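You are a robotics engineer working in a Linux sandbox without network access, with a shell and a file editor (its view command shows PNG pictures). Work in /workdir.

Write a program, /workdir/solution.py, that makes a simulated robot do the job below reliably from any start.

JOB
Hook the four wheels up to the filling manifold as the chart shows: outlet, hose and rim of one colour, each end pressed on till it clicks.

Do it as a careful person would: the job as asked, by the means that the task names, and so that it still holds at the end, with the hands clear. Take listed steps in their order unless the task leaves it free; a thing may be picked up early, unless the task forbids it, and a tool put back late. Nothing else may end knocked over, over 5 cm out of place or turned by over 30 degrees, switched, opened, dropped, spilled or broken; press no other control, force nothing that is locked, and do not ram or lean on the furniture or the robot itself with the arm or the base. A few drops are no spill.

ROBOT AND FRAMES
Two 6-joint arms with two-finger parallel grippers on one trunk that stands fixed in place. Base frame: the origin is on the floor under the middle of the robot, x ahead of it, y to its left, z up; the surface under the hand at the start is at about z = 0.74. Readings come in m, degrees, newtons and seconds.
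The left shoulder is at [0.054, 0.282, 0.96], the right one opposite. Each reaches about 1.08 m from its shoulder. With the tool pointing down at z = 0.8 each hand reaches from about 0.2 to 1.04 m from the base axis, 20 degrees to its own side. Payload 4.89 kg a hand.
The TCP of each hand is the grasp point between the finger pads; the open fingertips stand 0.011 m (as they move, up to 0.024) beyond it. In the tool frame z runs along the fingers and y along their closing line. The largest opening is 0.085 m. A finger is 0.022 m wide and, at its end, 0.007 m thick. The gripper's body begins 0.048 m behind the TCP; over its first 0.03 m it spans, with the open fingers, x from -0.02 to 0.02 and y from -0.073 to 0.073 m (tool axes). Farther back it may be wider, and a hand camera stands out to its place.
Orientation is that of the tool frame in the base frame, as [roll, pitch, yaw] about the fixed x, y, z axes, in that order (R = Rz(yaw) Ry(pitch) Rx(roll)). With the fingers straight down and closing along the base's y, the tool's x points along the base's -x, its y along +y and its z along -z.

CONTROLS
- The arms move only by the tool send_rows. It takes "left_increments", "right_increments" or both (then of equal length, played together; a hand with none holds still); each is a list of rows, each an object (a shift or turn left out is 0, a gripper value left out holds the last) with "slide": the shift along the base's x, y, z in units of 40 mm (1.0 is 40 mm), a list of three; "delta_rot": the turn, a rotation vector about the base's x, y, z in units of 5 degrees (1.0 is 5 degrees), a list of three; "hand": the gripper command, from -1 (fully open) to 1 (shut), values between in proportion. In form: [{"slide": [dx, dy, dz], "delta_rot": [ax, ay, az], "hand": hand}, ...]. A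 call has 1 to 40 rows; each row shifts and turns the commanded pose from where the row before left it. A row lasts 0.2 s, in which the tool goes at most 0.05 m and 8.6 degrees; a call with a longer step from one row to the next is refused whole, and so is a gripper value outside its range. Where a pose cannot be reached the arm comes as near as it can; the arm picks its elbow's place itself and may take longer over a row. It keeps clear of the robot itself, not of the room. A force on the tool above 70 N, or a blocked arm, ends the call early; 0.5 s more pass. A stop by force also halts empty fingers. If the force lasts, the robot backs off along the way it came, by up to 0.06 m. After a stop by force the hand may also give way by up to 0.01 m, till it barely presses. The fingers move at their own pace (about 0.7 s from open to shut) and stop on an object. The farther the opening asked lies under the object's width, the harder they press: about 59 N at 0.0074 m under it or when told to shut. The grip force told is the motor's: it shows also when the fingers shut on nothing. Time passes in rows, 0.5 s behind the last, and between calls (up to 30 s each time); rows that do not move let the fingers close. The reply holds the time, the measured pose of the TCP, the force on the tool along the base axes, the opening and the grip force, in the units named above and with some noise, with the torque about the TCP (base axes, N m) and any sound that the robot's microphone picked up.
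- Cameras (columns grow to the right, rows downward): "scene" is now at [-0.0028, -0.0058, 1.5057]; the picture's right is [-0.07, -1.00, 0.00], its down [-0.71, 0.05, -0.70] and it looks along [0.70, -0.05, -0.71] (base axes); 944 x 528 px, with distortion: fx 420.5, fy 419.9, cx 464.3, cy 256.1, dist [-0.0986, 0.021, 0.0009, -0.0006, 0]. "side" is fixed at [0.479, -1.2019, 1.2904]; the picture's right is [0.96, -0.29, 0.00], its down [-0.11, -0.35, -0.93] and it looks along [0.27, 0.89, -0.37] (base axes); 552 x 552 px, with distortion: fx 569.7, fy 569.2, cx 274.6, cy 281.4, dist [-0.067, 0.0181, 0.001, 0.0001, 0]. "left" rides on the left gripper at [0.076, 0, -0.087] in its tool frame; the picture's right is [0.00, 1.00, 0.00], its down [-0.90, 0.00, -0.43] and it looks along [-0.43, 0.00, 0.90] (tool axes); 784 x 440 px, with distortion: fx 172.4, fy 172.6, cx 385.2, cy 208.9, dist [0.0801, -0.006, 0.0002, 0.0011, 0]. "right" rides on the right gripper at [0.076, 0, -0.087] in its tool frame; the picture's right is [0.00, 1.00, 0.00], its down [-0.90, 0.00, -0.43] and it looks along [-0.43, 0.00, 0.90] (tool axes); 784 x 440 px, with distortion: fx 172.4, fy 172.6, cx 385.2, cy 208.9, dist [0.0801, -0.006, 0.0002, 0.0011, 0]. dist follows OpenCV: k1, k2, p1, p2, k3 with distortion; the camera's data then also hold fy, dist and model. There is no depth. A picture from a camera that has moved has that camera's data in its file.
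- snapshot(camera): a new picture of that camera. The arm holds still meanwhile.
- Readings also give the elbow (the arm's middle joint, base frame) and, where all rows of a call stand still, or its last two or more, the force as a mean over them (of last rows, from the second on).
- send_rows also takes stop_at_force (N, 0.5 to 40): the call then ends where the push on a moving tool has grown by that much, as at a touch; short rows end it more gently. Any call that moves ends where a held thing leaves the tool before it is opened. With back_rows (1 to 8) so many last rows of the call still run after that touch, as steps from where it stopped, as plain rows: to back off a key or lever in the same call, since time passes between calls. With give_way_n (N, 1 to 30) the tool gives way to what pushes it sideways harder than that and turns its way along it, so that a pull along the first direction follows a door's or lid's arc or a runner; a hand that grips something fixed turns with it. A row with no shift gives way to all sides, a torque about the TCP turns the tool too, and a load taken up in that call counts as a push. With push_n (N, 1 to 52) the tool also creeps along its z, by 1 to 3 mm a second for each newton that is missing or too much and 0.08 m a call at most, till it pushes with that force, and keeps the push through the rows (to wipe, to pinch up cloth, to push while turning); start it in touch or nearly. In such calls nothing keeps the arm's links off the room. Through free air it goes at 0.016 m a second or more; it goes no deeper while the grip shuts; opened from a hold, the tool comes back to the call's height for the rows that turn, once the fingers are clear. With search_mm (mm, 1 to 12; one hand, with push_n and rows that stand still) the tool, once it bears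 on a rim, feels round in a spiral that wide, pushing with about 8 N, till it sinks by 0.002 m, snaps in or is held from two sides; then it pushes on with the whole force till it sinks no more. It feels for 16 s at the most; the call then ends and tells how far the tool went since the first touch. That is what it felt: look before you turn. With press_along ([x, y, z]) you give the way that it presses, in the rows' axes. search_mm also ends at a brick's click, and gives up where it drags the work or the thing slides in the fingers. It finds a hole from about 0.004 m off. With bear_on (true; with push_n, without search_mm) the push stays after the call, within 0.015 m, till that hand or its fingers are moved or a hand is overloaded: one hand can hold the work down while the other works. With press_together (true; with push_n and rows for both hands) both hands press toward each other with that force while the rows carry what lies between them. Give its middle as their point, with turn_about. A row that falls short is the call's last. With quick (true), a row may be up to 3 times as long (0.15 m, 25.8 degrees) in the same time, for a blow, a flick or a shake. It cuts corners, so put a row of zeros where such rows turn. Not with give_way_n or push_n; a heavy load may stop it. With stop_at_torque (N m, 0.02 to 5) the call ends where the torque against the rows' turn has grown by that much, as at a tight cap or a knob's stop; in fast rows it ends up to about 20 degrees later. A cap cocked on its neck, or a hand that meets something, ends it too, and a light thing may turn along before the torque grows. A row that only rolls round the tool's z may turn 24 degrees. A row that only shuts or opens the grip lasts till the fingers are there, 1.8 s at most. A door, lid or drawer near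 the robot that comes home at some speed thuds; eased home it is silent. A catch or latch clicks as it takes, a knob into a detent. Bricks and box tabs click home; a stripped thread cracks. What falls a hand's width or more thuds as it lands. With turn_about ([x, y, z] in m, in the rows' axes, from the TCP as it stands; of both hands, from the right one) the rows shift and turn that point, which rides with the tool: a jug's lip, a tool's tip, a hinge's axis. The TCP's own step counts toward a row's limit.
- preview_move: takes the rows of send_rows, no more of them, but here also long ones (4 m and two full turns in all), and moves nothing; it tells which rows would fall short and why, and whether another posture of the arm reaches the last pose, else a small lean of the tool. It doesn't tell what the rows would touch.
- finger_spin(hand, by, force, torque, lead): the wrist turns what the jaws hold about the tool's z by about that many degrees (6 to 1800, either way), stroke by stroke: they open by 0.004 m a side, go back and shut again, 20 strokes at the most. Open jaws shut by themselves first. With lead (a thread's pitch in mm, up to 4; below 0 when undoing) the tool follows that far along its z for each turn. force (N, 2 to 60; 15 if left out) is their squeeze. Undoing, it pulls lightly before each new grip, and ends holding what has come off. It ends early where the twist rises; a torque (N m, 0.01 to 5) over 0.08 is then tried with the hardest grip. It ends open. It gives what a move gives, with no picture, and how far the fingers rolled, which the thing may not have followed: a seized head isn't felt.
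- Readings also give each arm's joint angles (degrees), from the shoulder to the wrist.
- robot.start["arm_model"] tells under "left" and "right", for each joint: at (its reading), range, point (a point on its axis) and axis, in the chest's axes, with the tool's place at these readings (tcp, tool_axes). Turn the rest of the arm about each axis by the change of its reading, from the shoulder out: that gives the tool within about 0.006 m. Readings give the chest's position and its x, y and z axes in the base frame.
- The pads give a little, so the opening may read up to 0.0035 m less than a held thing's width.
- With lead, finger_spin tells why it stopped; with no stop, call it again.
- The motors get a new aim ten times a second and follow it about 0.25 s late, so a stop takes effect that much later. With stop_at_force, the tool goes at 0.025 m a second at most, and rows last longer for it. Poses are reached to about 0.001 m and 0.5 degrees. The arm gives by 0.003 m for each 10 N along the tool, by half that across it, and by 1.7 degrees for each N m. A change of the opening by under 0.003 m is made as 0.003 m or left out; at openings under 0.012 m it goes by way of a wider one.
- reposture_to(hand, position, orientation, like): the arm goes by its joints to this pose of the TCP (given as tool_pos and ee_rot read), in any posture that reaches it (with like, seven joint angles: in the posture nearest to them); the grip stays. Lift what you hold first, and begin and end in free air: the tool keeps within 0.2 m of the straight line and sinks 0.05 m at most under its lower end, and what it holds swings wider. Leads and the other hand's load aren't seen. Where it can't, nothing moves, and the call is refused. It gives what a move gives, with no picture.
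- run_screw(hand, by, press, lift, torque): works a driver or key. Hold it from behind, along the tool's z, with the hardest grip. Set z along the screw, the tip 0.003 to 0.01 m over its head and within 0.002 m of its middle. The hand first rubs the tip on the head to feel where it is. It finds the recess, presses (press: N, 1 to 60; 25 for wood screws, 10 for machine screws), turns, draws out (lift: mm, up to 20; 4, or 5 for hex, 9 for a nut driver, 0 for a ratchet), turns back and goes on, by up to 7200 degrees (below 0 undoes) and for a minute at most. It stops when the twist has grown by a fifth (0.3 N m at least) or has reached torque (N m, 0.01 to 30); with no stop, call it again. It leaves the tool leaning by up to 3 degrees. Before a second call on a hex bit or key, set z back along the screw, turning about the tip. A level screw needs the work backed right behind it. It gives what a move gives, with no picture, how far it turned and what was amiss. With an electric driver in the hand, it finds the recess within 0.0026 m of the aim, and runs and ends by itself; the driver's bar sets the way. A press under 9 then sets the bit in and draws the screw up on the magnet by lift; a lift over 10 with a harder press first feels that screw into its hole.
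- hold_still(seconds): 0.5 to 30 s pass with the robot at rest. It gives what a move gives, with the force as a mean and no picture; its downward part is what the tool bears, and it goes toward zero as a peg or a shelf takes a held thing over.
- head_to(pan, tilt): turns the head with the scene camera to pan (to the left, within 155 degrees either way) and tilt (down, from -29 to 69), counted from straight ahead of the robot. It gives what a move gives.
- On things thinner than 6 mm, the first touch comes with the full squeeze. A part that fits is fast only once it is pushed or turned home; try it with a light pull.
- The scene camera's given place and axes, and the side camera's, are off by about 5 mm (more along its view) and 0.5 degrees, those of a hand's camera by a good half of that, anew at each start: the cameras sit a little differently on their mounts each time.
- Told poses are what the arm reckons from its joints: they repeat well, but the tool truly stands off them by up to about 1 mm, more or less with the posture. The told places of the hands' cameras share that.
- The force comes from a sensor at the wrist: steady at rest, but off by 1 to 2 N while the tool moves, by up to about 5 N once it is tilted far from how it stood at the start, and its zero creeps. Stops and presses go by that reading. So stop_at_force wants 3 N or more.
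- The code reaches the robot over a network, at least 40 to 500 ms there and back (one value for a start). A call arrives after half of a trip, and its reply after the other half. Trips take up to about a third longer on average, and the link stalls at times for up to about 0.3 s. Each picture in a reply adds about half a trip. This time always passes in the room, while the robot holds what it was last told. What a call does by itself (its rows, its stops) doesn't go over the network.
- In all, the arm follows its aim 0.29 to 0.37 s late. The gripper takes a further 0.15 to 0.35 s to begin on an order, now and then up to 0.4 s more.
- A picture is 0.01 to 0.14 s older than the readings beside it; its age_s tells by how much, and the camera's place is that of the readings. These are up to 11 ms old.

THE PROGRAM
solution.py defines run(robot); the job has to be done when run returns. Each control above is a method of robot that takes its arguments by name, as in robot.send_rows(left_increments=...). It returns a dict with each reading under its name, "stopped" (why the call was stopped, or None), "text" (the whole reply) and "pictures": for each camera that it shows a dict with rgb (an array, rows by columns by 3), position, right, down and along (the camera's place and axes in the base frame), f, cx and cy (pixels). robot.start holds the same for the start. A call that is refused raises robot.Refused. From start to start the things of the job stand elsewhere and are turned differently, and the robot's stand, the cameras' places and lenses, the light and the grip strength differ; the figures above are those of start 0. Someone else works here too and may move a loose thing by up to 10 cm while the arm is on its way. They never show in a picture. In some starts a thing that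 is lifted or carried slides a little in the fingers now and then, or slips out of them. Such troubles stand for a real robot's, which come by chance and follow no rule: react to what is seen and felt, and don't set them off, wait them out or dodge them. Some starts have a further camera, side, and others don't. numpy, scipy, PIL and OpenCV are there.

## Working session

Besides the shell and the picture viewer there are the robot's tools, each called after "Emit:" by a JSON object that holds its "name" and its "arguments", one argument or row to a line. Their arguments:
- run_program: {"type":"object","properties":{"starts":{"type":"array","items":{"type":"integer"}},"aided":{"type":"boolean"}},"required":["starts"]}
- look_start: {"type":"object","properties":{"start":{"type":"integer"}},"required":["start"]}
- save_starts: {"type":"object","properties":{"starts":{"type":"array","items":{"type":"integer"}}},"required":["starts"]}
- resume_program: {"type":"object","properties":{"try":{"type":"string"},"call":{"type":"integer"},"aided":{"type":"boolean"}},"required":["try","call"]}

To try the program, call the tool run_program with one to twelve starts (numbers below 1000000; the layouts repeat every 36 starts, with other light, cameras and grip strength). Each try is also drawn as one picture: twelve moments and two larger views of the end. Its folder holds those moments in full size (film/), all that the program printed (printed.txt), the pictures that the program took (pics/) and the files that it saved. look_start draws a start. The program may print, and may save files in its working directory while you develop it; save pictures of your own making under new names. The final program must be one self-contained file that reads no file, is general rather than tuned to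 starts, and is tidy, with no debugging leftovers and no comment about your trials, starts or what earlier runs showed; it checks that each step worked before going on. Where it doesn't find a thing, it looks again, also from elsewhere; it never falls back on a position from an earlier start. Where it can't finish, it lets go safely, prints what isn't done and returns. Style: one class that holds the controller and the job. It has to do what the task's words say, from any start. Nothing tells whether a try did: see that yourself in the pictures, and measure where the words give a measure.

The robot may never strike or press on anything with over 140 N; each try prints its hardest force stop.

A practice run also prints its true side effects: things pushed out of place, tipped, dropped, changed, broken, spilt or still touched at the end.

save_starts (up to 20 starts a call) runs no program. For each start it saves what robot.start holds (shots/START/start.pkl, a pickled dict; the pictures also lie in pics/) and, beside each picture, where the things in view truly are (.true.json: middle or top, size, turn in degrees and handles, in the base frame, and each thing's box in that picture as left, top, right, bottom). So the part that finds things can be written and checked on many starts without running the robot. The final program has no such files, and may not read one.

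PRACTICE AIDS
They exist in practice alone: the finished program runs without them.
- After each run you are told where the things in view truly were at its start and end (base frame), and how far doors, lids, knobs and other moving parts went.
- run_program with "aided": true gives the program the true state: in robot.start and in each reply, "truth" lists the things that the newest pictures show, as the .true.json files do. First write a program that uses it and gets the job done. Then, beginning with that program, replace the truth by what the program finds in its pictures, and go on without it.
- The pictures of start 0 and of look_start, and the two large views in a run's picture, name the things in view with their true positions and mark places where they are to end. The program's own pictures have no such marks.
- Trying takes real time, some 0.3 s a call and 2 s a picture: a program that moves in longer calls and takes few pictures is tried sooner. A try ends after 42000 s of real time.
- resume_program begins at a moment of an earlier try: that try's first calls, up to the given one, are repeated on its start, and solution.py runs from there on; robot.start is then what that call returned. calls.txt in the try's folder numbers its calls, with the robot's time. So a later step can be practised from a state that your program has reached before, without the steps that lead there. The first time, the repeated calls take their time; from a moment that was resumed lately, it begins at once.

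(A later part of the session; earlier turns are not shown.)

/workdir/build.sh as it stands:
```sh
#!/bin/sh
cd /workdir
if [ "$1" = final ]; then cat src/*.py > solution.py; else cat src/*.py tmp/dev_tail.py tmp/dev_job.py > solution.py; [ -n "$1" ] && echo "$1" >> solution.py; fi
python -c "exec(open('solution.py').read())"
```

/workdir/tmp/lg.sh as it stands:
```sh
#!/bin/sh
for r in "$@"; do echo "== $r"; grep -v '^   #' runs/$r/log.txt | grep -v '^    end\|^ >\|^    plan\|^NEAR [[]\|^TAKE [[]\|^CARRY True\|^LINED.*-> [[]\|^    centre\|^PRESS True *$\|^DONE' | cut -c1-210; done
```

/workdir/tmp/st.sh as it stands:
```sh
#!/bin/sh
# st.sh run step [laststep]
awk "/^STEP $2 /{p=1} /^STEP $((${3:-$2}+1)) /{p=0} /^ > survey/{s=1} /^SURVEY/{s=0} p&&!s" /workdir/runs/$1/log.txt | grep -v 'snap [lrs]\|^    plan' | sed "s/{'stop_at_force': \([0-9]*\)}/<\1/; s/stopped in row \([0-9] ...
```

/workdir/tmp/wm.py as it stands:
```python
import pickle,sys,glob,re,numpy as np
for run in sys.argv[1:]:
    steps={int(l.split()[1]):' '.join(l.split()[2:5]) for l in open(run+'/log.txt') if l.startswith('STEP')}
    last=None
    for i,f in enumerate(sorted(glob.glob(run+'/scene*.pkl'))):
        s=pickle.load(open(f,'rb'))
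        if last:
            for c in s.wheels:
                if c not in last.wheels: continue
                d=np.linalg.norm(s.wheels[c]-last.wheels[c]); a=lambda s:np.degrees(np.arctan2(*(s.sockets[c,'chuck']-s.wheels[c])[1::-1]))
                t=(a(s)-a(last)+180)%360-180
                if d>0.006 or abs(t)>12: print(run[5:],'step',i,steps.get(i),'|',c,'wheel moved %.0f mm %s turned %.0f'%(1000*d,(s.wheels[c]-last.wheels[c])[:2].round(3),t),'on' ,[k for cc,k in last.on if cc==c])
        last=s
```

```bash
cd /workdir && tmp/st.sh 044_start65 4 | grep -v '   end \|INCOMPL\|SURVEY\|centre' | head -90; tmp/st.sh 044_start65 6 | grep 'LINED'
```

```text
STEP 4 left yellow chuck cost 1.3 | grasp c0.8 slant 45 open 0.027 az 51 at [ 0.68 -0.19  0.76] | seat az -90 c0.0 | hang False land [0.8  0.02]
 > put_on
 > take
   #142 l t463 29  [0.6474, -0.1992, 1.0203] F [0.0, 0.8, 0.3] w 0.0272  
   #143 l t472 7 <6 [0.6598, -0.2127, 0.8194] F [0.0, 0.5, 0.5] w 0.0272  
   #144 l t474 2 <6 [0.673, -0.1973, 0.7932] F [0.6, -0.1, -0.2] w 0.0272  
NEAR [ 0.6815 -0.1861  0.7603] [-0.49 -0.62 -0.62] m0.15 [-0.3  0.2  0. ]
   #146 l t477 7 <7 [0.6803, -0.187, 0.7751] F [0.3, 0.1, 0.4] w 0.0272  
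   #147 l t478 1  [0.6804, -0.187, 0.7753] F [0.1, 0.1, 0.6] w 0.018  
TAKE [-0.0032  0.      0.0147] [ 0.71 -0.    0.71] m0.00 0.018
 > carry
   #148 l t486 9 <5 [0.7062, -0.1397, 0.9182] F [0.1, 1.0, -1.0] w 0.018  
   #149 l t499 40 <5 [0.6508, 0.1096, 0.9143] F [1.0, 0.1, -0.2] w 0.018  
   #150 l t513 35 <5 [0.9158, 0.1105, 0.9141] F [1.0, -0.4, -0.8] w 0.018  
CARRY True
 > line_up
   #151 l t515 4 <7 [0.9402, 0.1101, 0.9034] F [0.5, -0.6, -0.4] w 0.018  
   #153 l t518 6 <7 [0.8915, 0.1108, 0.9033] F [1.7, -0.7, -0.5] w 0.018  
LINED [-0.0032  0.      0.0147] [ 0.71 -0.    0.71] m0.00 -> [-0.0018  0.      0.0162] [ 0.71 -0.    0.71] m0.00 socket [0.9154 0.0975 0.818 ]
 > press_on
   #155 l t520 4  [0.9157, 0.1094, 0.8806] F [0.9, -0.3, -0.2] w 0.018  
   #156 l t522 2 <5 [0.9157, 0.1099, 0.8563] F [0.6, -1.2, 3.4] w 0.018  
   #157 l t524 3  [0.9157, 0.1099, 0.8563] F [0.8, -1.2, 3.2] w 0.018  
   #158 l t525 8 <8 [0.9157, 0.1098, 0.8563] F [1.4, -0.7, 1.8] w 0.018 STOP 4  
   #159 l t532 5 {'push_n': 10, 'search_mm': 5, 'press_along': [-0.0, -0.0, -1.0]} [0.9133, 0.1073, 0.8463] F [1.6, -0.9, 1.5] w 0.018 stopped in row 5 (left hand): it sa
   #160 l t534 4  [0.913, 0.107, 0.8465] F [0.8, -1.3, 0.2] w 0.018  
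   #161 l t535 4  [0.913, 0.107, 0.8464] F [-0.2, -0.7, 5.8] w 0.018  
   #162 l t537 4  [0.913, 0.1071, 0.8464] F [-1.4, -0.8, 11.3] w 0.018  
   #163 l t538 4  [0.913, 0.1072, 0.8463] F [-2.6, -1.0, 16.7] w 0.018  
   #164 l t540 4  [0.9115, 0.1059, 0.8344] F [0.0, -3.7, 2.0] w 0.018  
   #165 l t542 4  [0.9113, 0.1067, 0.836] F [0.5, -1.3, -0.8] w 0.018  
   #166 l t543 4  [0.9114, 0.1063, 0.8348] F [1.5, -3.6, 1.0] w 0.018  
   #167 l t547 17 <5 [0.912, 0.1069, 0.8808] F [1.1, 0.1, -0.8] w 0.018  
PRESS False 
 > line_up
   #168 l t550 5 <7 [0.9396, 0.1099, 0.9055] F [0.4, -0.3, -0.8] w 0.018  
   #170 l t553 6 <7 [0.8908, 0.1108, 0.9048] F [1.5, -0.3, -0.6] w 0.018  
LINED [-0.0018  0.      0.0162] [ 0.71 -0.    0.71] m0.00 -> [0.0073 0.     0.0252] [ 0.71 -0.    0.71] m0.00 socket [0.9151 0.0975 0.818 ]
 > press_on
   #172 l t555 4  [0.9153, 0.1105, 0.892] F [1.0, -0.4, -0.8] w 0.018  
   #173 l t557 2 <5 [0.9155, 0.1107, 0.8654] F [1.2, -0.3, -0.2] w 0.018  
   #174 l t558 3  [0.9155, 0.1107, 0.8655] F [1.3, -0.1, -0.2] w 0.018  
   #175 l t560 7 <8 [0.9145, 0.1108, 0.8541] F [1.4, -0.8, -0.6] w 0.018  
   #176 l t562 4  [0.9143, 0.1106, 0.851] F [1.6, -0.2, -0.5] w 0.018  
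   #177 l t564 4  [0.9143, 0.1106, 0.8478] F [1.3, -0.6, -0.3] w 0.018  
   #178 l t568 16 <5 [0.9145, 0.1107, 0.8923] F [1.4, -0.6, -1.1] w 0.018  
PRESS False 
 > line_up
   #179 l t570 5 <7 [0.9395, 0.11, 0.9174] F [1.5, -0.2, -0.7] w 0.018  
   #181 l t573 6 <7 [0.8904, 0.1101, 0.9175] F [1.7, -0.2, -1.1] w 0.018  
LINED [0.0073 0.     0.0252] [ 0.71 -0.    0.71] m0.00 -> [0.0072 0.     0.0251] [ 0.71 -0.    0.71] m0.00 socket [0.915  0.0975 0.818 ]
 > press_on
   #183 l t575 4  [0.9153, 0.11, 0.8959] F [0.7, -0.4, -0.3] w 0.018  
   #184 l t577 2 <5 [0.9152, 0.1089, 0.8681] F [1.3, -0.3, 0.1] w 0.018  
   #185 l t579 3  [0.9152, 0.1089, 0.8683] F [1.5, -0.2, 0.2] w 0.018  
   #186 l t581 7 <8 [0.9152, 0.1096, 0.8586] F [3.0, -1.5, 1.7] w 0.018  
   #187 l t582 4  [0.9152, 0.1094, 0.8578] F [0.1, -1.6, 6.7] w 0.018  
   #188 l t584 4  [0.9152, 0.1095, 0.8578] F [-0.8, -1.3, 11.5] w 0.018  
   #189 l t586 5  [0.9151, 0.1094, 0.8578] F [2.8, -1.6, 2.6] w 0.018  
   #190 l t587 4  [0.9153, 0.1096, 0.8587] F [0.7, -0.2, 0.0] w 0.018  
   #191 l t591 14 <5 [0.9151, 0.1087, 0.895] F [1.2, -0.3, -1.0] w 0.018  
PRESS False 
 > give_back
 > carry
   #192 l t594 9 <5 [0.8777, 0.1063, 0.942] F [0.6, 0.8, -0.8] w 0.018  
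   #193 l t607 21 <5 [0.7088, 0.2303, 0.8119] F [-0.2, 1.4, -1.4] w 0.018  
CARRY True
   #194 l t610 3 <4 [0.7094, 0.2297, 0.7767] F [-0.1, 1.9, -1.5] w 0.018 STOP 3  
   #195 l t611 1  [0.7093, 0.2298, 0.7768] F [0.0, 2.1, -1.1] w 0.0316  
   #196 l t618 6 <5 [0.7088, 0.2297, 0.9275] F [0.1, 2.3, -2.0] w 0.0316  
GAVE BACK
FAILED
 > withdraw
   #198 l t623 4 <5 [0.7089, 0.2298, 1.0195] F [-0.5, 2.3, -1.6] w 0.0316  
   #199 l t628 18  [0.6805, 0.2199, 1.0199] F [0.8, 1.5, -0.3] w 0.0316  
LINED [-0.0039  0.      0.0164] [ 0.71 -0.    0.7 ] m0.00 -> [-0.0039  0.      0.0164] [ 0.71 -0.    0.7 ] m0.00 socket [0.9151 0.0996 0.818 ]
```

```bash
cd /workdir && ./build.sh final && awk 'length>120{print FILENAME": "FNR}' solution.py; cat > tmp/tidy.py <<'E'
import ast,re,collections
src=open('solution.py').read(); T=ast.parse(src)
words=collections.Counter(re.findall(r'[A-Za-z_]\w*',src))
for n in ast.walk(T):
    if isinstance(n,(ast.FunctionDef,ast.ClassDef)) and words[n.name]<2: print('unused def',n.name)
    if isinstance(n,ast.alias) and words[(n.asname or n.name)]<2: print('unused import',n.name)
    if isinstance(n,ast.FunctionDef):
        st={x.id for x in ast.walk(n) if isinstance(x,ast.Name) and isinstance(x.ctx,ast.Store)}|{a.arg for a in n.args.args}
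        ld={x.id for x in ast.walk(n) if isinstance(x,ast.Name) and isinstance(x.ctx,ast.Load)}
        if st-ld-{'_'}: print('unused local',n.name,st-ld-{'_'})
for n in T.body:
    if isinstance(n,ast.Assign):
        for x in ast.walk(n):
            if isinstance(x,ast.Name) and isinstance(x.ctx,ast.Store) and words[x.id]<2: print('unused const',x.id)
print(len(src.split('\n')),'lines; classes',[n.name for n in ast.walk(T) if isinstance(n,ast.ClassDef)])
E
python3 tmp/tidy.py; ./build.sh && cp solution.py tmp/solution_048.py && cp -r src tmp/src_v11; rm -rf runs/040_*/pics
```

```text
unused def __init__
1805 lines; classes ['WheelHookUp']
```

Emit:
{"name": "run_program", "arguments": {
  "starts": [254,291,258,228,229,231,348,242,246,247,94,97]
}}

```text
start 254: the program ran to its end; ended at 1168 s after 397 calls; force stops 0; side effects: none; picture: runs/048_start254/film.png
truly, at the start (base frame, m): red filling hose middle [0.655, 0.009, 0.745]; red hose plug middle [0.632, 0.254, 0.749], turned -166.0 degrees; red valve chuck middle [0.636, -0.216, 0.75], turned -106.0 degrees; green filling hose middle [0.665, -0.071, 0.748]; green hose plug middle [0.624, 0.169, 0.749], turned -66.0 degrees; green valve chuck middle [0.681, -0.31, 0.749], turned -159.0 degrees; yellow filling hose middle [0.705, 0.205, 0.745]; yellow hose plug middle [0.687, 0.383, 0.749], turned -167.0 degrees; yellow valve chuck middle [0.719, 0.034, 0.749], turned -171.0 degrees; blue filling hose middle [0.739, -0.243, 0.745]; blue hose plug middle [0.731, -0.064, 0.749], turned -169.0 degrees; blue valve chuck middle [0.743, -0.414, 0.749], turned -173.0 degrees; red-rimmed wheel middle [0.832, 0.215, 0.779], turned -90.0 degrees
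truly, at the end (base frame, m): red filling hose middle [0.787, 0.124, 0.949]; red hose plug middle [0.8, 0.025, 0.822], turned 145.0 degrees; red valve chuck middle [0.784, 0.212, 0.83], turned -134.0 degrees; green filling hose middle [0.816, -0.208, 0.949]; green hose plug middle [0.8, -0.125, 0.822], turned 35.0 degrees; green valve chuck middle [0.82, -0.315, 0.83], turned -100.0 degrees; yellow filling hose middle [0.858, -0.009, 0.916]; yellow hose plug middle [0.801, -0.025, 0.822], turned 25.0 degrees; yellow valve chuck middle [0.898, 0.045, 0.83], turned 81.0 degrees; blue filling hose middle [0.846, -0.117, 0.92]; blue hose plug middle [0.8, -0.075, 0.822], turned -101.0 degrees; blue valve chuck middle [0.898, -0.146, 0.83], turned 8.0 degrees

start 291: the program ran to its end; ended at 1580 s after 487 calls; force stops 0; side effects: none; picture: runs/048_start291/film.png
truly, at the start (base frame, m): red filling hose middle [0.715, 0.186, 0.744]; red hose plug middle [0.743, 0.433, 0.749], turned -179.0 degrees; red valve chuck middle [0.693, -0.055, 0.749], turned -178.0 degrees; green filling hose middle [0.759, -0.024, 0.762]; green hose plug middle [0.929, 0.085, 0.756], turned 98.0 degrees; green valve chuck middle [0.707, -0.241, 0.749], turned -20.0 degrees; yellow filling hose middle [0.792, 0.345, 0.745]; yellow hose plug middle [0.808, 0.523, 0.749], turned -178.0 degrees; yellow valve chuck middle [0.773, 0.175, 0.749], turned 178.0 degrees; blue filling hose middle [0.79, -0.171, 0.745]; blue hose plug middle [0.761, 0.006, 0.749], turned -162.0 degrees; blue valve chuck middle [0.814, -0.341, 0.749], turned -166.0 degrees; red-rimmed wheel middle [0.904, 0.375, 0.779], turned -91.0 degrees; green-rimmed wheel middle [0.902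, -0.176, 0.779], turned -88.0 degrees
truly, at the end (base frame, m): red filling hose middle [0.895, 0.216, 0.891]; red hose plug middle [0.85, 0.175, 0.822], turned 11.0 degrees; red valve chuck middle [0.87, 0.375, 0.831], turned 100.0 degrees; green filling hose middle [0.882, -0.074, 0.946]; green hose plug middle [0.851, 0.025, 0.822], turned -100.0 degrees; green valve chuck middle [0.86, -0.179, 0.83], turned -34.0 degrees; yellow filling hose middle [0.884, 0.142, 0.915]; yellow hose plug middle [0.85, 0.125, 0.822], turned -101.0 degrees; yellow valve chuck middle [0.941, 0.186, 0.83], turned 145.0 degrees; blue filling hose middle [0.909, 0.035, 0.919]; blue hose plug middle [0.85, 0.075, 0.822], turned -100.0 degrees; blue valve chuck middle [0.966, 0.002, 0.83], turned -88.0 degrees

start 258: the program ran to its end; ended at 1171 s after 400 calls; force stops 0; side effects: none; picture: runs/048_start258/film.png
truly, at the start (base frame, m): red filling hose middle [0.84, 0.032, 0.789]; red hose plug middle [0.688, 0.171, 0.749], turned -160.0 degrees; red valve chuck middle [1.031, 0.054, 0.762], turned 99.0 degrees; green filling hose middle [0.658, -0.173, 0.744]; green hose plug middle [0.688, 0.074, 0.749], turned -175.0 degrees; green valve chuck middle [0.632, -0.412, 0.749], turned -178.0 degrees; yellow filling hose middle [0.731, 0.162, 0.745]; yellow hose plug middle [0.738, 0.341, 0.749], turned -178.0 degrees; yellow valve chuck middle [0.719, -0.009, 0.749], turned 176.0 degrees; blue filling hose middle [0.736, -0.284, 0.745]; blue hose plug middle [0.719, -0.106, 0.749], turned -166.0 degrees; blue valve chuck middle [0.75, -0.455, 0.749], turned -169.0 degrees; green-rimmed wheel middle [0.835, -0.325, 0.779], turned -89.0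 degrees; red-rimmed wheel middle [0.846, 0.227, 0.779], turned -90.0 degrees
truly, at the end (base frame, m): red filling hose middle [0.855, 0.115, 0.93]; red hose plug middle [0.8, 0.025, 0.822], turned -135.0 degrees; red valve chuck middle [0.812, 0.227, 0.83], turned -78.0 degrees; green filling hose middle [0.804, -0.219, 0.949]; green hose plug middle [0.8, -0.125, 0.822], turned 0.0 degrees; green valve chuck middle [0.799, -0.326, 0.83], turned -90.0 degrees; yellow filling hose middle [0.844, -0.004, 0.916]; yellow hose plug middle [0.8, -0.025, 0.822], turned -111.0 degrees; yellow valve chuck middle [0.901, 0.044, 0.83], turned 108.0 degrees; blue filling hose middle [0.851, -0.116, 0.92]; blue hose plug middle [0.8, -0.075, 0.822], turned -81.0 degrees; blue valve chuck middle [0.906, -0.144, 0.83], turned 26.0 degrees

start 228: the program ran to its end; ended at 2076 s after 644 calls; force stops 0; side effects: none; picture: runs/048_start228/film.png
truly, at the start (base frame, m): red filling hose middle [0.806, -0.327, 0.764]; red hose plug middle [0.656, -0.202, 0.755], turned 24.0 degrees; red valve chuck middle [0.877, -0.226, 0.798], turned -153.0 degrees; green filling hose middle [0.676, -0.044, 0.744]; green hose plug middle [0.692, 0.205, 0.749], turned 173.0 degrees; green valve chuck middle [0.648, -0.284, 0.749], turned 138.0 degrees; yellow filling hose middle [0.723, 0.272, 0.745]; yellow hose plug middle [0.707, 0.45, 0.749], turned -168.0 degrees; yellow valve chuck middle [0.734, 0.101, 0.749], turned -172.0 degrees; blue filling hose middle [0.724, -0.157, 0.745]; blue hose plug middle [0.728, 0.022, 0.749], turned -173.0 degrees; blue valve chuck middle [0.717, -0.329, 0.749], turned -179.0 degrees; red-rimmed wheel middle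 [0.845, 0.272, 0.779], turned -90.0 degrees; yellow-rimmed wheel middle [0.965, 0.09, 0.779], turned -94.0 degrees
truly, at the end (base frame, m): red filling hose middle [0.728, 0.197, 0.878]; red hose plug middle [0.799, 0.075, 0.822], turned -19.0 degrees; red valve chuck middle [0.806, 0.272, 0.83], turned -107.0 degrees; green filling hose middle [0.8, -0.164, 0.95]; green hose plug middle [0.8, -0.075, 0.822], turned 30.0 degrees; green valve chuck middle [0.8, -0.268, 0.83], turned -70.0 degrees; yellow filling hose middle [0.86, 0.075, 0.914]; yellow hose plug middle [0.8, 0.025, 0.822], turned 69.0 degrees; yellow valve chuck middle [0.93, 0.092, 0.83], turned 113.0 degrees; blue filling hose middle [0.826, -0.06, 0.903]; blue hose plug middle [0.8, -0.025, 0.822], turned -115.0 degrees; blue valve chuck middle [0.915, -0.098, 0.83], turned 30.0 degrees

start 229: the program ran to its end; ended at 1110 s after 359 calls; force stops 0; side effects: none; picture: runs/048_start229/film.png
truly, at the start (base frame, m): red filling hose middle [0.678, 0.12, 0.744]; red hose plug middle [0.692, 0.369, 0.749], turned -176.0 degrees; red valve chuck middle [0.668, -0.121, 0.749], turned -179.0 degrees; green filling hose middle [0.693, -0.153, 0.744]; green hose plug middle [0.693, 0.096, 0.749], turned -173.0 degrees; green valve chuck middle [0.694, -0.394, 0.749], turned -176.0 degrees; yellow filling hose middle [0.76, 0.266, 0.745]; yellow hose plug middle [0.784, 0.443, 0.749], turned 179.0 degrees; yellow valve chuck middle [0.735, 0.097, 0.749], turned -179.0 degrees; blue filling hose middle [0.734, -0.18, 0.745]; blue hose plug middle [0.726, -0.002, 0.749], turned -169.0 degrees; blue valve chuck middle [0.737, -0.352, 0.749], turned -173.0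 degrees; green-rimmed wheel middle [0.855, -0.265, 0.779], turned -90.0 degrees; red-rimmed wheel middle [0.843, 0.268, 0.78], turned -90.0 degrees
truly, at the end (base frame, m): red filling hose middle [0.822, 0.154, 0.945]; red hose plug middle [0.8, 0.075, 0.822], turned 54.0 degrees; red valve chuck middle [0.797, 0.273, 0.83], turned 91.0 degrees; green filling hose middle [0.81, -0.165, 0.951]; green hose plug middle [0.8, -0.075, 0.822], turned -10.0 degrees; green valve chuck middle [0.812, -0.262, 0.83], turned -100.0 degrees; yellow filling hose middle [0.857, 0.044, 0.916]; yellow hose plug middle [0.8, 0.025, 0.822], turned 36.0 degrees; yellow valve chuck middle [0.907, 0.096, 0.83], turned 81.0 degrees; blue filling hose middle [0.856, -0.068, 0.919]; blue hose plug middle [0.8, -0.025, 0.822], turned -110.0 degrees; blue valve chuck middle [0.916, -0.098, 0.83], turned -23.0 degrees

start 231: the program ran to its end; ended at 1158 s after 374 calls; force stops 0; side effects: none; picture: runs/048_start231/film.png
truly, at the start (base frame, m): red filling hose middle [0.664, 0.137, 0.744]; red hose plug middle [0.664, 0.386, 0.749], turned -173.0 degrees; red valve chuck middle [0.666, -0.104, 0.749], turned -176.0 degrees; green filling hose middle [0.761, -0.196, 0.744]; green hose plug middle [0.692, 0.042, 0.749], turned -152.0 degrees; green valve chuck middle [0.808, -0.433, 0.749], turned 160.0 degrees; yellow filling hose middle [0.722, 0.221, 0.745]; yellow hose plug middle [0.705, 0.399, 0.749], turned -168.0 degrees; yellow valve chuck middle [0.734, 0.05, 0.749], turned -171.0 degrees; blue filling hose middle [0.912, -0.428, 0.75]; blue hose plug middle [1.074, -0.5, 0.749], turned 59.0 degrees; blue valve chuck middle [0.745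, -0.406, 0.751], turned -92.0 degrees; red-rimmed wheel middle [0.856, 0.273, 0.779], turned -94.0 degrees
truly, at the end (base frame, m): red filling hose middle [0.829, 0.153, 0.943]; red hose plug middle [0.8, 0.075, 0.822], turned 26.0 degrees; red valve chuck middle [0.813, 0.276, 0.83], turned 91.0 degrees; green filling hose middle [0.812, -0.164, 0.95]; green hose plug middle [0.8, -0.075, 0.822], turned 45.0 degrees; green valve chuck middle [0.818, -0.264, 0.83], turned -90.0 degrees; yellow filling hose middle [0.861, 0.078, 0.913]; yellow hose plug middle [0.8, 0.025, 0.822], turned 70.0 degrees; yellow valve chuck middle [0.928, 0.092, 0.83], turned 45.0 degrees; blue filling hose middle [0.846, -0.044, 0.914]; blue hose plug middle [0.8, -0.025, 0.822], turned 66.0 degrees; blue valve chuck middle [0.911, -0.096, 0.83], turned -70.0 degrees

start 348: the program ran to its end; ended at 1598 s after 433 calls; force stops 0; side effects: none; picture: runs/048_start348/film.png
truly, at the start (base frame, m): red filling hose middle [0.759, 0.185, 0.768]; red hose plug middle [0.675, 0.404, 0.749], turned -171.0 degrees; red valve chuck middle [0.94, 0.054, 0.791], turned 72.0 degrees; green filling hose middle [0.649, -0.134, 0.744]; green hose plug middle [0.692, 0.108, 0.749], turned 171.0 degrees; green valve chuck middle [0.645, -0.373, 0.749], turned -179.0 degrees; yellow filling hose middle [0.715, 0.203, 0.745]; yellow hose plug middle [0.705, 0.382, 0.749], turned -170.0 degrees; yellow valve chuck middle [0.72, 0.032, 0.749], turned -174.0 degrees; blue filling hose middle [0.734, -0.272, 0.745]; blue hose plug middle [0.728, -0.093, 0.749], turned -170.0 degrees; blue valve chuck middle [0.736, -0.443, 0.749], turned -173.0 degrees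; green-rimmed wheel middle [0.855, -0.265, 0.779], turned -90.0 degrees; red-rimmed wheel middle [0.855, 0.265, 0.779], turned -90.0 degrees
truly, at the end (base frame, m): red filling hose middle [0.814, 0.148, 0.947]; red hose plug middle [0.8, 0.075, 0.822], turned 180.0 degrees; red valve chuck middle [0.82, 0.265, 0.83], turned -89.0 degrees; green filling hose middle [0.808, -0.115, 0.926]; green hose plug middle [0.8, -0.075, 0.822], turned -1.0 degrees; green valve chuck middle [0.818, -0.265, 0.83], turned -80.0 degrees; yellow filling hose middle [0.84, 0.029, 0.913]; yellow hose plug middle [0.8, 0.025, 0.822], turned -13.0 degrees; yellow valve chuck middle [0.892, 0.086, 0.83], turned 63.0 degrees; blue filling hose middle [0.863, -0.064, 0.919]; blue hose plug middle [0.8, -0.025, 0.822], turned -71.0 degrees; blue valve chuck middle [0.915, -0.096, 0.83], turned 0.0 degrees

start 242: the program ran to its end; ended at 1538 s after 450 calls; force stops 0; side effects: none; picture: runs/048_start242/film.png
truly, at the start (base frame, m): red filling hose middle [0.674, -0.016, 0.744]; red hose plug middle [0.652, 0.232, 0.749], turned -179.0 degrees; red valve chuck middle [0.71, -0.256, 0.749], turned -175.0 degrees; green filling hose middle [0.911, -0.316, 0.746]; green hose plug middle [1.127, -0.428, 0.749], turned 55.0 degrees; green valve chuck middle [0.678, -0.294, 0.75], turned -170.0 degrees; yellow filling hose middle [0.745, 0.176, 0.745]; yellow hose plug middle [0.762, 0.354, 0.749], turned -178.0 degrees; yellow valve chuck middle [0.726, 0.006, 0.749], turned 178.0 degrees; blue filling hose middle [0.751, -0.267, 0.745]; blue hose plug middle [0.747, -0.088, 0.749], turned -176.0 degrees; blue valve chuck middle [0.748,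 -0.439, 0.749], turned -177.0 degrees; red-rimmed wheel middle [0.855, 0.165, 0.779], turned -90.0 degrees; green-rimmed wheel middle [0.868, -0.367, 0.779], turned -90.0 degrees
truly, at the end (base frame, m): red filling hose middle [0.795, 0.041, 0.939]; red hose plug middle [0.8, -0.025, 0.822], turned -61.0 degrees; red valve chuck middle [0.819, 0.166, 0.831], turned 145.0 degrees; green filling hose middle [0.796, -0.259, 0.949]; green hose plug middle [0.8, -0.175, 0.822], turned -90.0 degrees; green valve chuck middle [0.832, -0.367, 0.83], turned 55.0 degrees; yellow filling hose middle [0.867, -0.028, 0.916]; yellow hose plug middle [0.8, -0.075, 0.822], turned 50.0 degrees; yellow valve chuck middle [0.927, -0.01, 0.83], turned 55.0 degrees; blue filling hose middle [0.847, -0.148, 0.914]; blue hose plug middle [0.8, -0.125, 0.822], turned -26.0 degrees; blue valve chuck middle [0.912, -0.196, 0.83], turned 0.0 degrees

start 246: the program ran to its end; ended at 1447 s after 447 calls; force stops 0; side effects: none; picture: runs/048_start246/film.png
truly, at the start (base frame, m): red filling hose middle [0.66, 0.007, 0.744]; red hose plug middle [0.684, 0.255, 0.749], turned 179.0 degrees; red valve chuck middle [0.64, -0.234, 0.749], turned 178.0 degrees; green filling hose middle [0.714, -0.118, 0.756]; green hose plug middle [0.797, 0.109, 0.789], turned 152.0 degrees; green valve chuck middle [0.695, -0.354, 0.749], turned -150.0 degrees; yellow filling hose middle [0.723, 0.268, 0.745]; yellow hose plug middle [0.703, 0.446, 0.749], turned -167.0 degrees; yellow valve chuck middle [0.737, 0.097, 0.749], turned -171.0 degrees; blue filling hose middle [0.748, -0.237, 0.745]; blue hose plug middle [0.725, -0.059, 0.749], turned -163.0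 degrees; blue valve chuck middle [0.766, -0.407, 0.749], turned -168.0 degrees; red-rimmed wheel middle [0.85, 0.27, 0.779], turned -92.0 degrees; green-rimmed wheel middle [0.874, -0.27, 0.779], turned -90.0 degrees
truly, at the end (base frame, m): red filling hose middle [0.806, 0.163, 0.949]; red hose plug middle [0.8, 0.075, 0.822], turned -146.0 degrees; red valve chuck middle [0.812, 0.271, 0.83], turned 136.0 degrees; green filling hose middle [0.847, -0.15, 0.941]; green hose plug middle [0.8, -0.075, 0.822], turned -101.0 degrees; green valve chuck middle [0.831, -0.271, 0.83], turned 0.0 degrees; yellow filling hose middle [0.852, 0.037, 0.916]; yellow hose plug middle [0.8, 0.025, 0.822], turned 23.0 degrees; yellow valve chuck middle [0.894, 0.089, 0.83], turned 80.0 degrees; blue filling hose middle [0.858, -0.066, 0.919]; blue hose plug middle [0.8, -0.025, 0.822], turned -89.0 degrees; blue valve chuck middle [0.916, -0.098, 0.83], turned -68.0 degrees

start 247: the program ran to its end; ended at 1602 s after 490 calls; force stops 0; side effects: none; picture: runs/048_start247/film.png
truly, at the start (base frame, m): red filling hose middle [0.68, 0.043, 0.746]; red hose plug middle [0.676, 0.288, 0.749], turned -163.0 degrees; red valve chuck middle [0.673, -0.189, 0.749], turned -172.0 degrees; green filling hose middle [0.67, -0.113, 0.744]; green hose plug middle [0.702, 0.124, 0.749], turned -161.0 degrees; green valve chuck middle [0.63, -0.347, 0.749], turned -176.0 degrees; yellow filling hose middle [0.725, 0.192, 0.745]; yellow hose plug middle [0.707, 0.37, 0.749], turned -167.0 degrees; yellow valve chuck middle [0.739, 0.021, 0.749], turned -171.0 degrees; blue filling hose middle [0.739, -0.246, 0.745]; blue hose plug middle [0.724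, -0.067, 0.749], turned -167.0 degrees; blue valve chuck middle [0.75, -0.417, 0.749], turned -170.0 degrees; red-rimmed wheel middle [0.855, 0.215, 0.779], turned -90.0 degrees; green-rimmed wheel middle [0.862, -0.323, 0.779], turned -88.0 degrees; blue-rimmed wheel middle [0.945, -0.139, 0.779], turned -90.0 degrees; yellow-rimmed wheel middle [0.95, 0.048, 0.779], turned -90.0 degrees
truly, at the end (base frame, m): red filling hose middle [0.79, 0.105, 0.945]; red hose plug middle [0.8, 0.025, 0.822], turned -126.0 degrees; red valve chuck middle [0.821, 0.215, 0.83], turned -180.0 degrees; green filling hose middle [0.821, -0.213, 0.948]; green hose plug middle [0.8, -0.125, 0.822], turned 45.0 degrees; green valve chuck middle [0.826, -0.325, 0.83], turned -115.0 degrees; yellow filling hose middle [0.849, 0.031, 0.914]; yellow hose plug middle [0.8, -0.025, 0.822], turned 99.0 degrees; yellow valve chuck middle [0.916, 0.049, 0.83], turned 68.0 degrees; blue filling hose middle [0.847, -0.09, 0.917]; blue hose plug middle [0.8, -0.075, 0.822], turned 100.0 degrees; blue valve chuck middle [0.902, -0.133, 0.83], turned -92.0 degrees

start 94: the program ran to its end; ended at 1385 s after 457 calls; force stops 0; side effects: none; picture: runs/048_start94/film.png
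truly, at the start (base frame, m): red filling hose middle [0.666, 0.159, 0.744]; red hose plug middle [0.681, 0.407, 0.749], turned -176.0 degrees; red valve chuck middle [0.654, -0.082, 0.749], turned -180.0 degrees; green filling hose middle [0.697, -0.164, 0.744]; green hose plug middle [0.699, 0.085, 0.749], turned -173.0 degrees; green valve chuck middle [0.696, -0.405, 0.749], turned -177.0 degrees; yellow filling hose middle [0.739, 0.24, 0.745]; yellow hose plug middle [0.729, 0.419, 0.749], turned -170.0 degrees; yellow valve chuck middle [0.744, 0.068, 0.749], turned -174.0 degrees; blue filling hose middle [0.763, -0.278, 0.745]; blue hose plug middle [0.716, -0.106, 0.749], turned -158.0 degrees; blue valve chuck middle [0.811, -0.443, 0.749], turned -147.0 degrees; red-rimmed wheel middle [0.855, 0.265, 0.779], turned -90.0 degrees; green-rimmed wheel middle [0.84, -0.277, 0.781], turned -89.0 degrees
truly, at the end (base frame, m): red filling hose middle [0.829, 0.147, 0.943]; red hose plug middle [0.8, 0.075, 0.822], turned 46.0 degrees; red valve chuck middle [0.808, 0.266, 0.83], turned 91.0 degrees; green filling hose middle [0.813, -0.17, 0.948]; green hose plug middle [0.801, -0.075, 0.822], turned 79.0 degrees; green valve chuck middle [0.804, -0.278, 0.83], turned -160.0 degrees; yellow filling hose middle [0.858, 0.073, 0.916]; yellow hose plug middle [0.8, 0.025, 0.822], turned 70.0 degrees; yellow valve chuck middle [0.916, 0.087, 0.83], turned 105.0 degrees; blue filling hose middle [0.846, -0.05, 0.914]; blue hose plug middle [0.8, -0.025, 0.822], turned 110.0 degrees; blue valve chuck middle [0.915, -0.098, 0.83], turned -90.0 degrees

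start 97: the program ran to its end; ended at 1104 s after 361 calls; force stops 0; side effects: none; picture: runs/048_start97/film.png
truly, at the start (base frame, m): red filling hose middle [0.633, 0.043, 0.744]; red hose plug middle [0.632, 0.292, 0.749], turned -173.0 degrees; red valve chuck middle [0.636, -0.199, 0.749], turned -176.0 degrees; green filling hose middle [0.689, -0.126, 0.744]; green hose plug middle [0.683, 0.123, 0.749], turned -172.0 degrees; green valve chuck middle [0.695, -0.367, 0.749], turned -175.0 degrees; yellow filling hose middle [0.727, 0.238, 0.745]; yellow hose plug middle [0.732, 0.417, 0.749], turned -174.0 degrees; yellow valve chuck middle [0.719, 0.066, 0.749], turned -178.0 degrees; blue filling hose middle [0.752, -0.263, 0.745]; blue hose plug middle [0.712, -0.088, 0.749], turned -163.0 degrees; blue valve chuck middle [0.787, -0.431, 0.749], turned -151.0 degrees; green-rimmed wheel middle [0.832, -0.269, 0.78], turned -92.0 degrees; red-rimmed wheel middle [0.836, 0.273, 0.779], turned -88.0 degrees; blue-rimmed wheel middle [0.95, -0.098, 0.779], turned -90.0 degrees
truly, at the end (base frame, m): red filling hose middle [0.816, 0.156, 0.947]; red hose plug middle [0.8, 0.075, 0.822], turned 36.0 degrees; red valve chuck middle [0.8, 0.272, 0.83], turned 90.0 degrees; green filling hose middle [0.793, -0.16, 0.951]; green hose plug middle [0.8, -0.075, 0.822], turned 0.0 degrees; green valve chuck middle [0.785, -0.26, 0.83], turned -80.0 degrees; yellow filling hose middle [0.854, 0.078, 0.915]; yellow hose plug middle [0.8, 0.025, 0.822], turned 69.0 degrees; yellow valve chuck middle [0.914, 0.093, 0.83], turned 46.0 degrees; blue filling hose middle [0.844, -0.059, 0.914]; blue hose plug middle [0.8, -0.025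, 0.822], turned 110.0 degrees; blue valve chuck middle [0.915, -0.098, 0.83], turned 154.0 degrees
```

```bash
cd /workdir && python3 tmp/wm.py runs/048_* 2>&1 | tail -30; tmp/lg.sh 048_start228 | sed 's/SURVEY True on/S/; s/{.*//' | grep -v '^S \|^LAID\|^INCOMPLETE 8' | head -120
```

```text
048_start229 step 5 right green chuck | green wheel moved 9 mm [-0.009  0.002] turned -1 on []
048_start229 step 7 left red chuck | red wheel moved 11 mm [-0.011  0.002] turned -7 on []
048_start231 step 4 right blue chuck | blue wheel moved 6 mm [-0.005  0.002] turned 0 on ['plug']
048_start231 step 7 left red chuck | red wheel moved 10 mm [-0.01  0.  ] turned -2 on []
048_start242 step 3 left yellow chuck | yellow wheel moved 0 mm [ 0. -0.] turned -14 on ['plug']
048_start246 step 6 right green chuck | green wheel moved 11 mm [-0.009 -0.007] turned -10 on []
048_start247 step 9 right blue chuck | blue wheel moved 12 mm [-0.01   0.007] turned 0 on ['plug']
048_start254 step 8 left red chuck | red wheel moved 15 mm [-0.015 -0.002] turned 2 on []
048_start258 step 3 right blue chuck | blue wheel moved 13 mm [-0.011  0.006] turned 3 on ['plug']
048_start291 step 5 left yellow chuck | yellow wheel moved 11 mm [-0.011  0.   ] turned 0 on ['plug']
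048_start291 step 11 left green chuck | green wheel moved 10 mm [-0.009 -0.004] turned -5 on []
048_start94 step 9 left red chuck | red wheel moved 13 mm [-0.013  0.003] turned 1 on []
048_start97 step 5 right green chuck | green wheel moved 13 mm [-0.012  0.004] turned -4 on []
== 048_start228
STEP 1 right red hose cost 7.3 | grasp c0.1 slant 90 open 0.036 az -56 at [ 0.68 -0.25  0.76] beyond 0.06 | hang True to [ 0.68 -0.49  0.77] az 90
STEP 2 left yellow plug cost 5.3 | grasp c0.1 slant 45 open 0.036 az -86 at [0.71 0.44 0.75] | seat az 70 c0.0 | hang True land [0.71 0.23]
STEP 3 left yellow hose cost 4.8 | grasp c0.7 slant 90 open 0.027 az -31 at [0.75 0.22 0.75] beyond 0.06 | hang False to [ 0.72 -0.16  0.79] az 66
STEP 4 left yellow chuck cost 7.9 | grasp c6.4 slant 45 open 0.027 az 104 at [ 0.71 -0.16  0.75] | seat az -90 c0.0 | hang False land [0.8  0.03]
TAKE None 0.0268
FAILED
STEP 5 right yellow hose cost 4.2 | grasp c0.1 slant 90 open 0.036 az 96 at [ 0.7  -0.12  0.77] beyond 0.06 | hang False to [0.72 0.21 0.79] az -66
STEP 6 left yellow chuck cost 1.3 | grasp c0.5 slant 55 open 0.036 az -52 at [0.7  0.26 0.75] | seat az -90 c0.0 | hang False land [0.8  0.03]
STEP 7 left red chuck cost 3.4 | grasp c3.3 slant 55 open 0.036 az -90 at [ 0.69 -0.05  0.75] | seat az -110 c0.0 | hang False land [ 0.7  -0.09]
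TAKE None 0.036
FAILED
STEP 8 left blue hose cost 5.9 | grasp c2.9 slant 90 open 0.027 az -88 at [ 0.73 -0.04  0.74] beyond 0.06 | hang False to [0.73 0.49 0.78] az -90
TAKE None 0.0272
STEP 9 left red hose cost 5.7 | grasp c1.2 slant 90 open 0.027 az -85 at [ 0.7  -0.13  0.75] beyond 0.06 | hang False to [0.7  0.06 0.77] az -90
STEP 10 right blue hose cost 10.5 | grasp c3.3 slant 65 open 0.027 az -86 at [ 0.73 -0.09  0.74] beyond 0.12 | hang True to [ 0.73 -0.41  0.78] az 90
STEP 11 right blue plug cost 6.8 | grasp c0.1 slant 45 open 0.036 az 92 at [ 0.73 -0.53  0.75] | seat az 110 c0.0 | hang True land [0.66 0.14]
STEP 12 right blue chuck cost 3.4 | grasp c1.2 slant 65 open 0.036 az -30 at [0.66 0.15 0.75] | seat az 30 c0.0 | hang False land [ 0.8  -0.02]
STEP 13 right green chuck cost 1.9 | grasp c1.3 slant 45 open 0.027 az 80 at [ 0.65 -0.28  0.75] | seat az 110 c0.0 | hang False land [0.69 0.09]
STEP 14 left green hose cost 7.7 | grasp c1.0 slant 90 open 0.036 az -63 at [0.73 0.02 0.76] beyond 0.09 | hang False to [0.7  0.03 0.77] az -72
STEP 15 right green hose cost 8.6 | grasp c0.0 slant 90 open 0.036 az -67 at [0.71 0.02 0.75] beyond 0.09 | hang False to [0.7  0.03 0.77] az -72
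STEP 16 left green plug cost 2.5 | grasp c0.1 slant 45 open 0.036 az -72 at [0.67 0.08 0.75] | seat az 30 c0.0 | hang False land [ 0.8  -0.27]
STEP 17 left red chuck cost 5.0 | grasp c4.4 slant 75 open 0.027 az 46 at [0.73 0.09 0.75] | seat az -90 c0.0 | hang False land [ 0.71 -0.09]
PRESS True [('red', 'chuck')]
STEP 18 left red chuck RESEAT cost 0.1 az -10
RESEATED True
STEP 19 left red plug cost 2.2 | grasp c0.1 slant 45 open 0.036 az 88 at [ 0.66 -0.03  0.75] | seat az -20 c0.1 | hang False land [0.81 0.27]
real 2867.637591123581 cpu 339.400797777
```

```bash
cd /workdir && cat build.sh && ls runs | tail -20 && diff -rq src tmp/src_v11
```

```text
#!/bin/sh
cd /workdir
if [ "$1" = final ]; then cat src/*.py > solution.py; else cat src/*.py tmp/dev_tail.py tmp/dev_job.py > solution.py; [ -n "$1" ] && echo "$1" >> solution.py; fi
python -c "exec(open('solution.py').read())"
044_start68
044_start69
044_start70
044_start71
044_start72
045_start61
046_start61
047_start61
048_start228
048_start229
048_start231
048_start242
048_start246
048_start247
048_start254
048_start258
048_start291
048_start348
048_start94
048_start97
```

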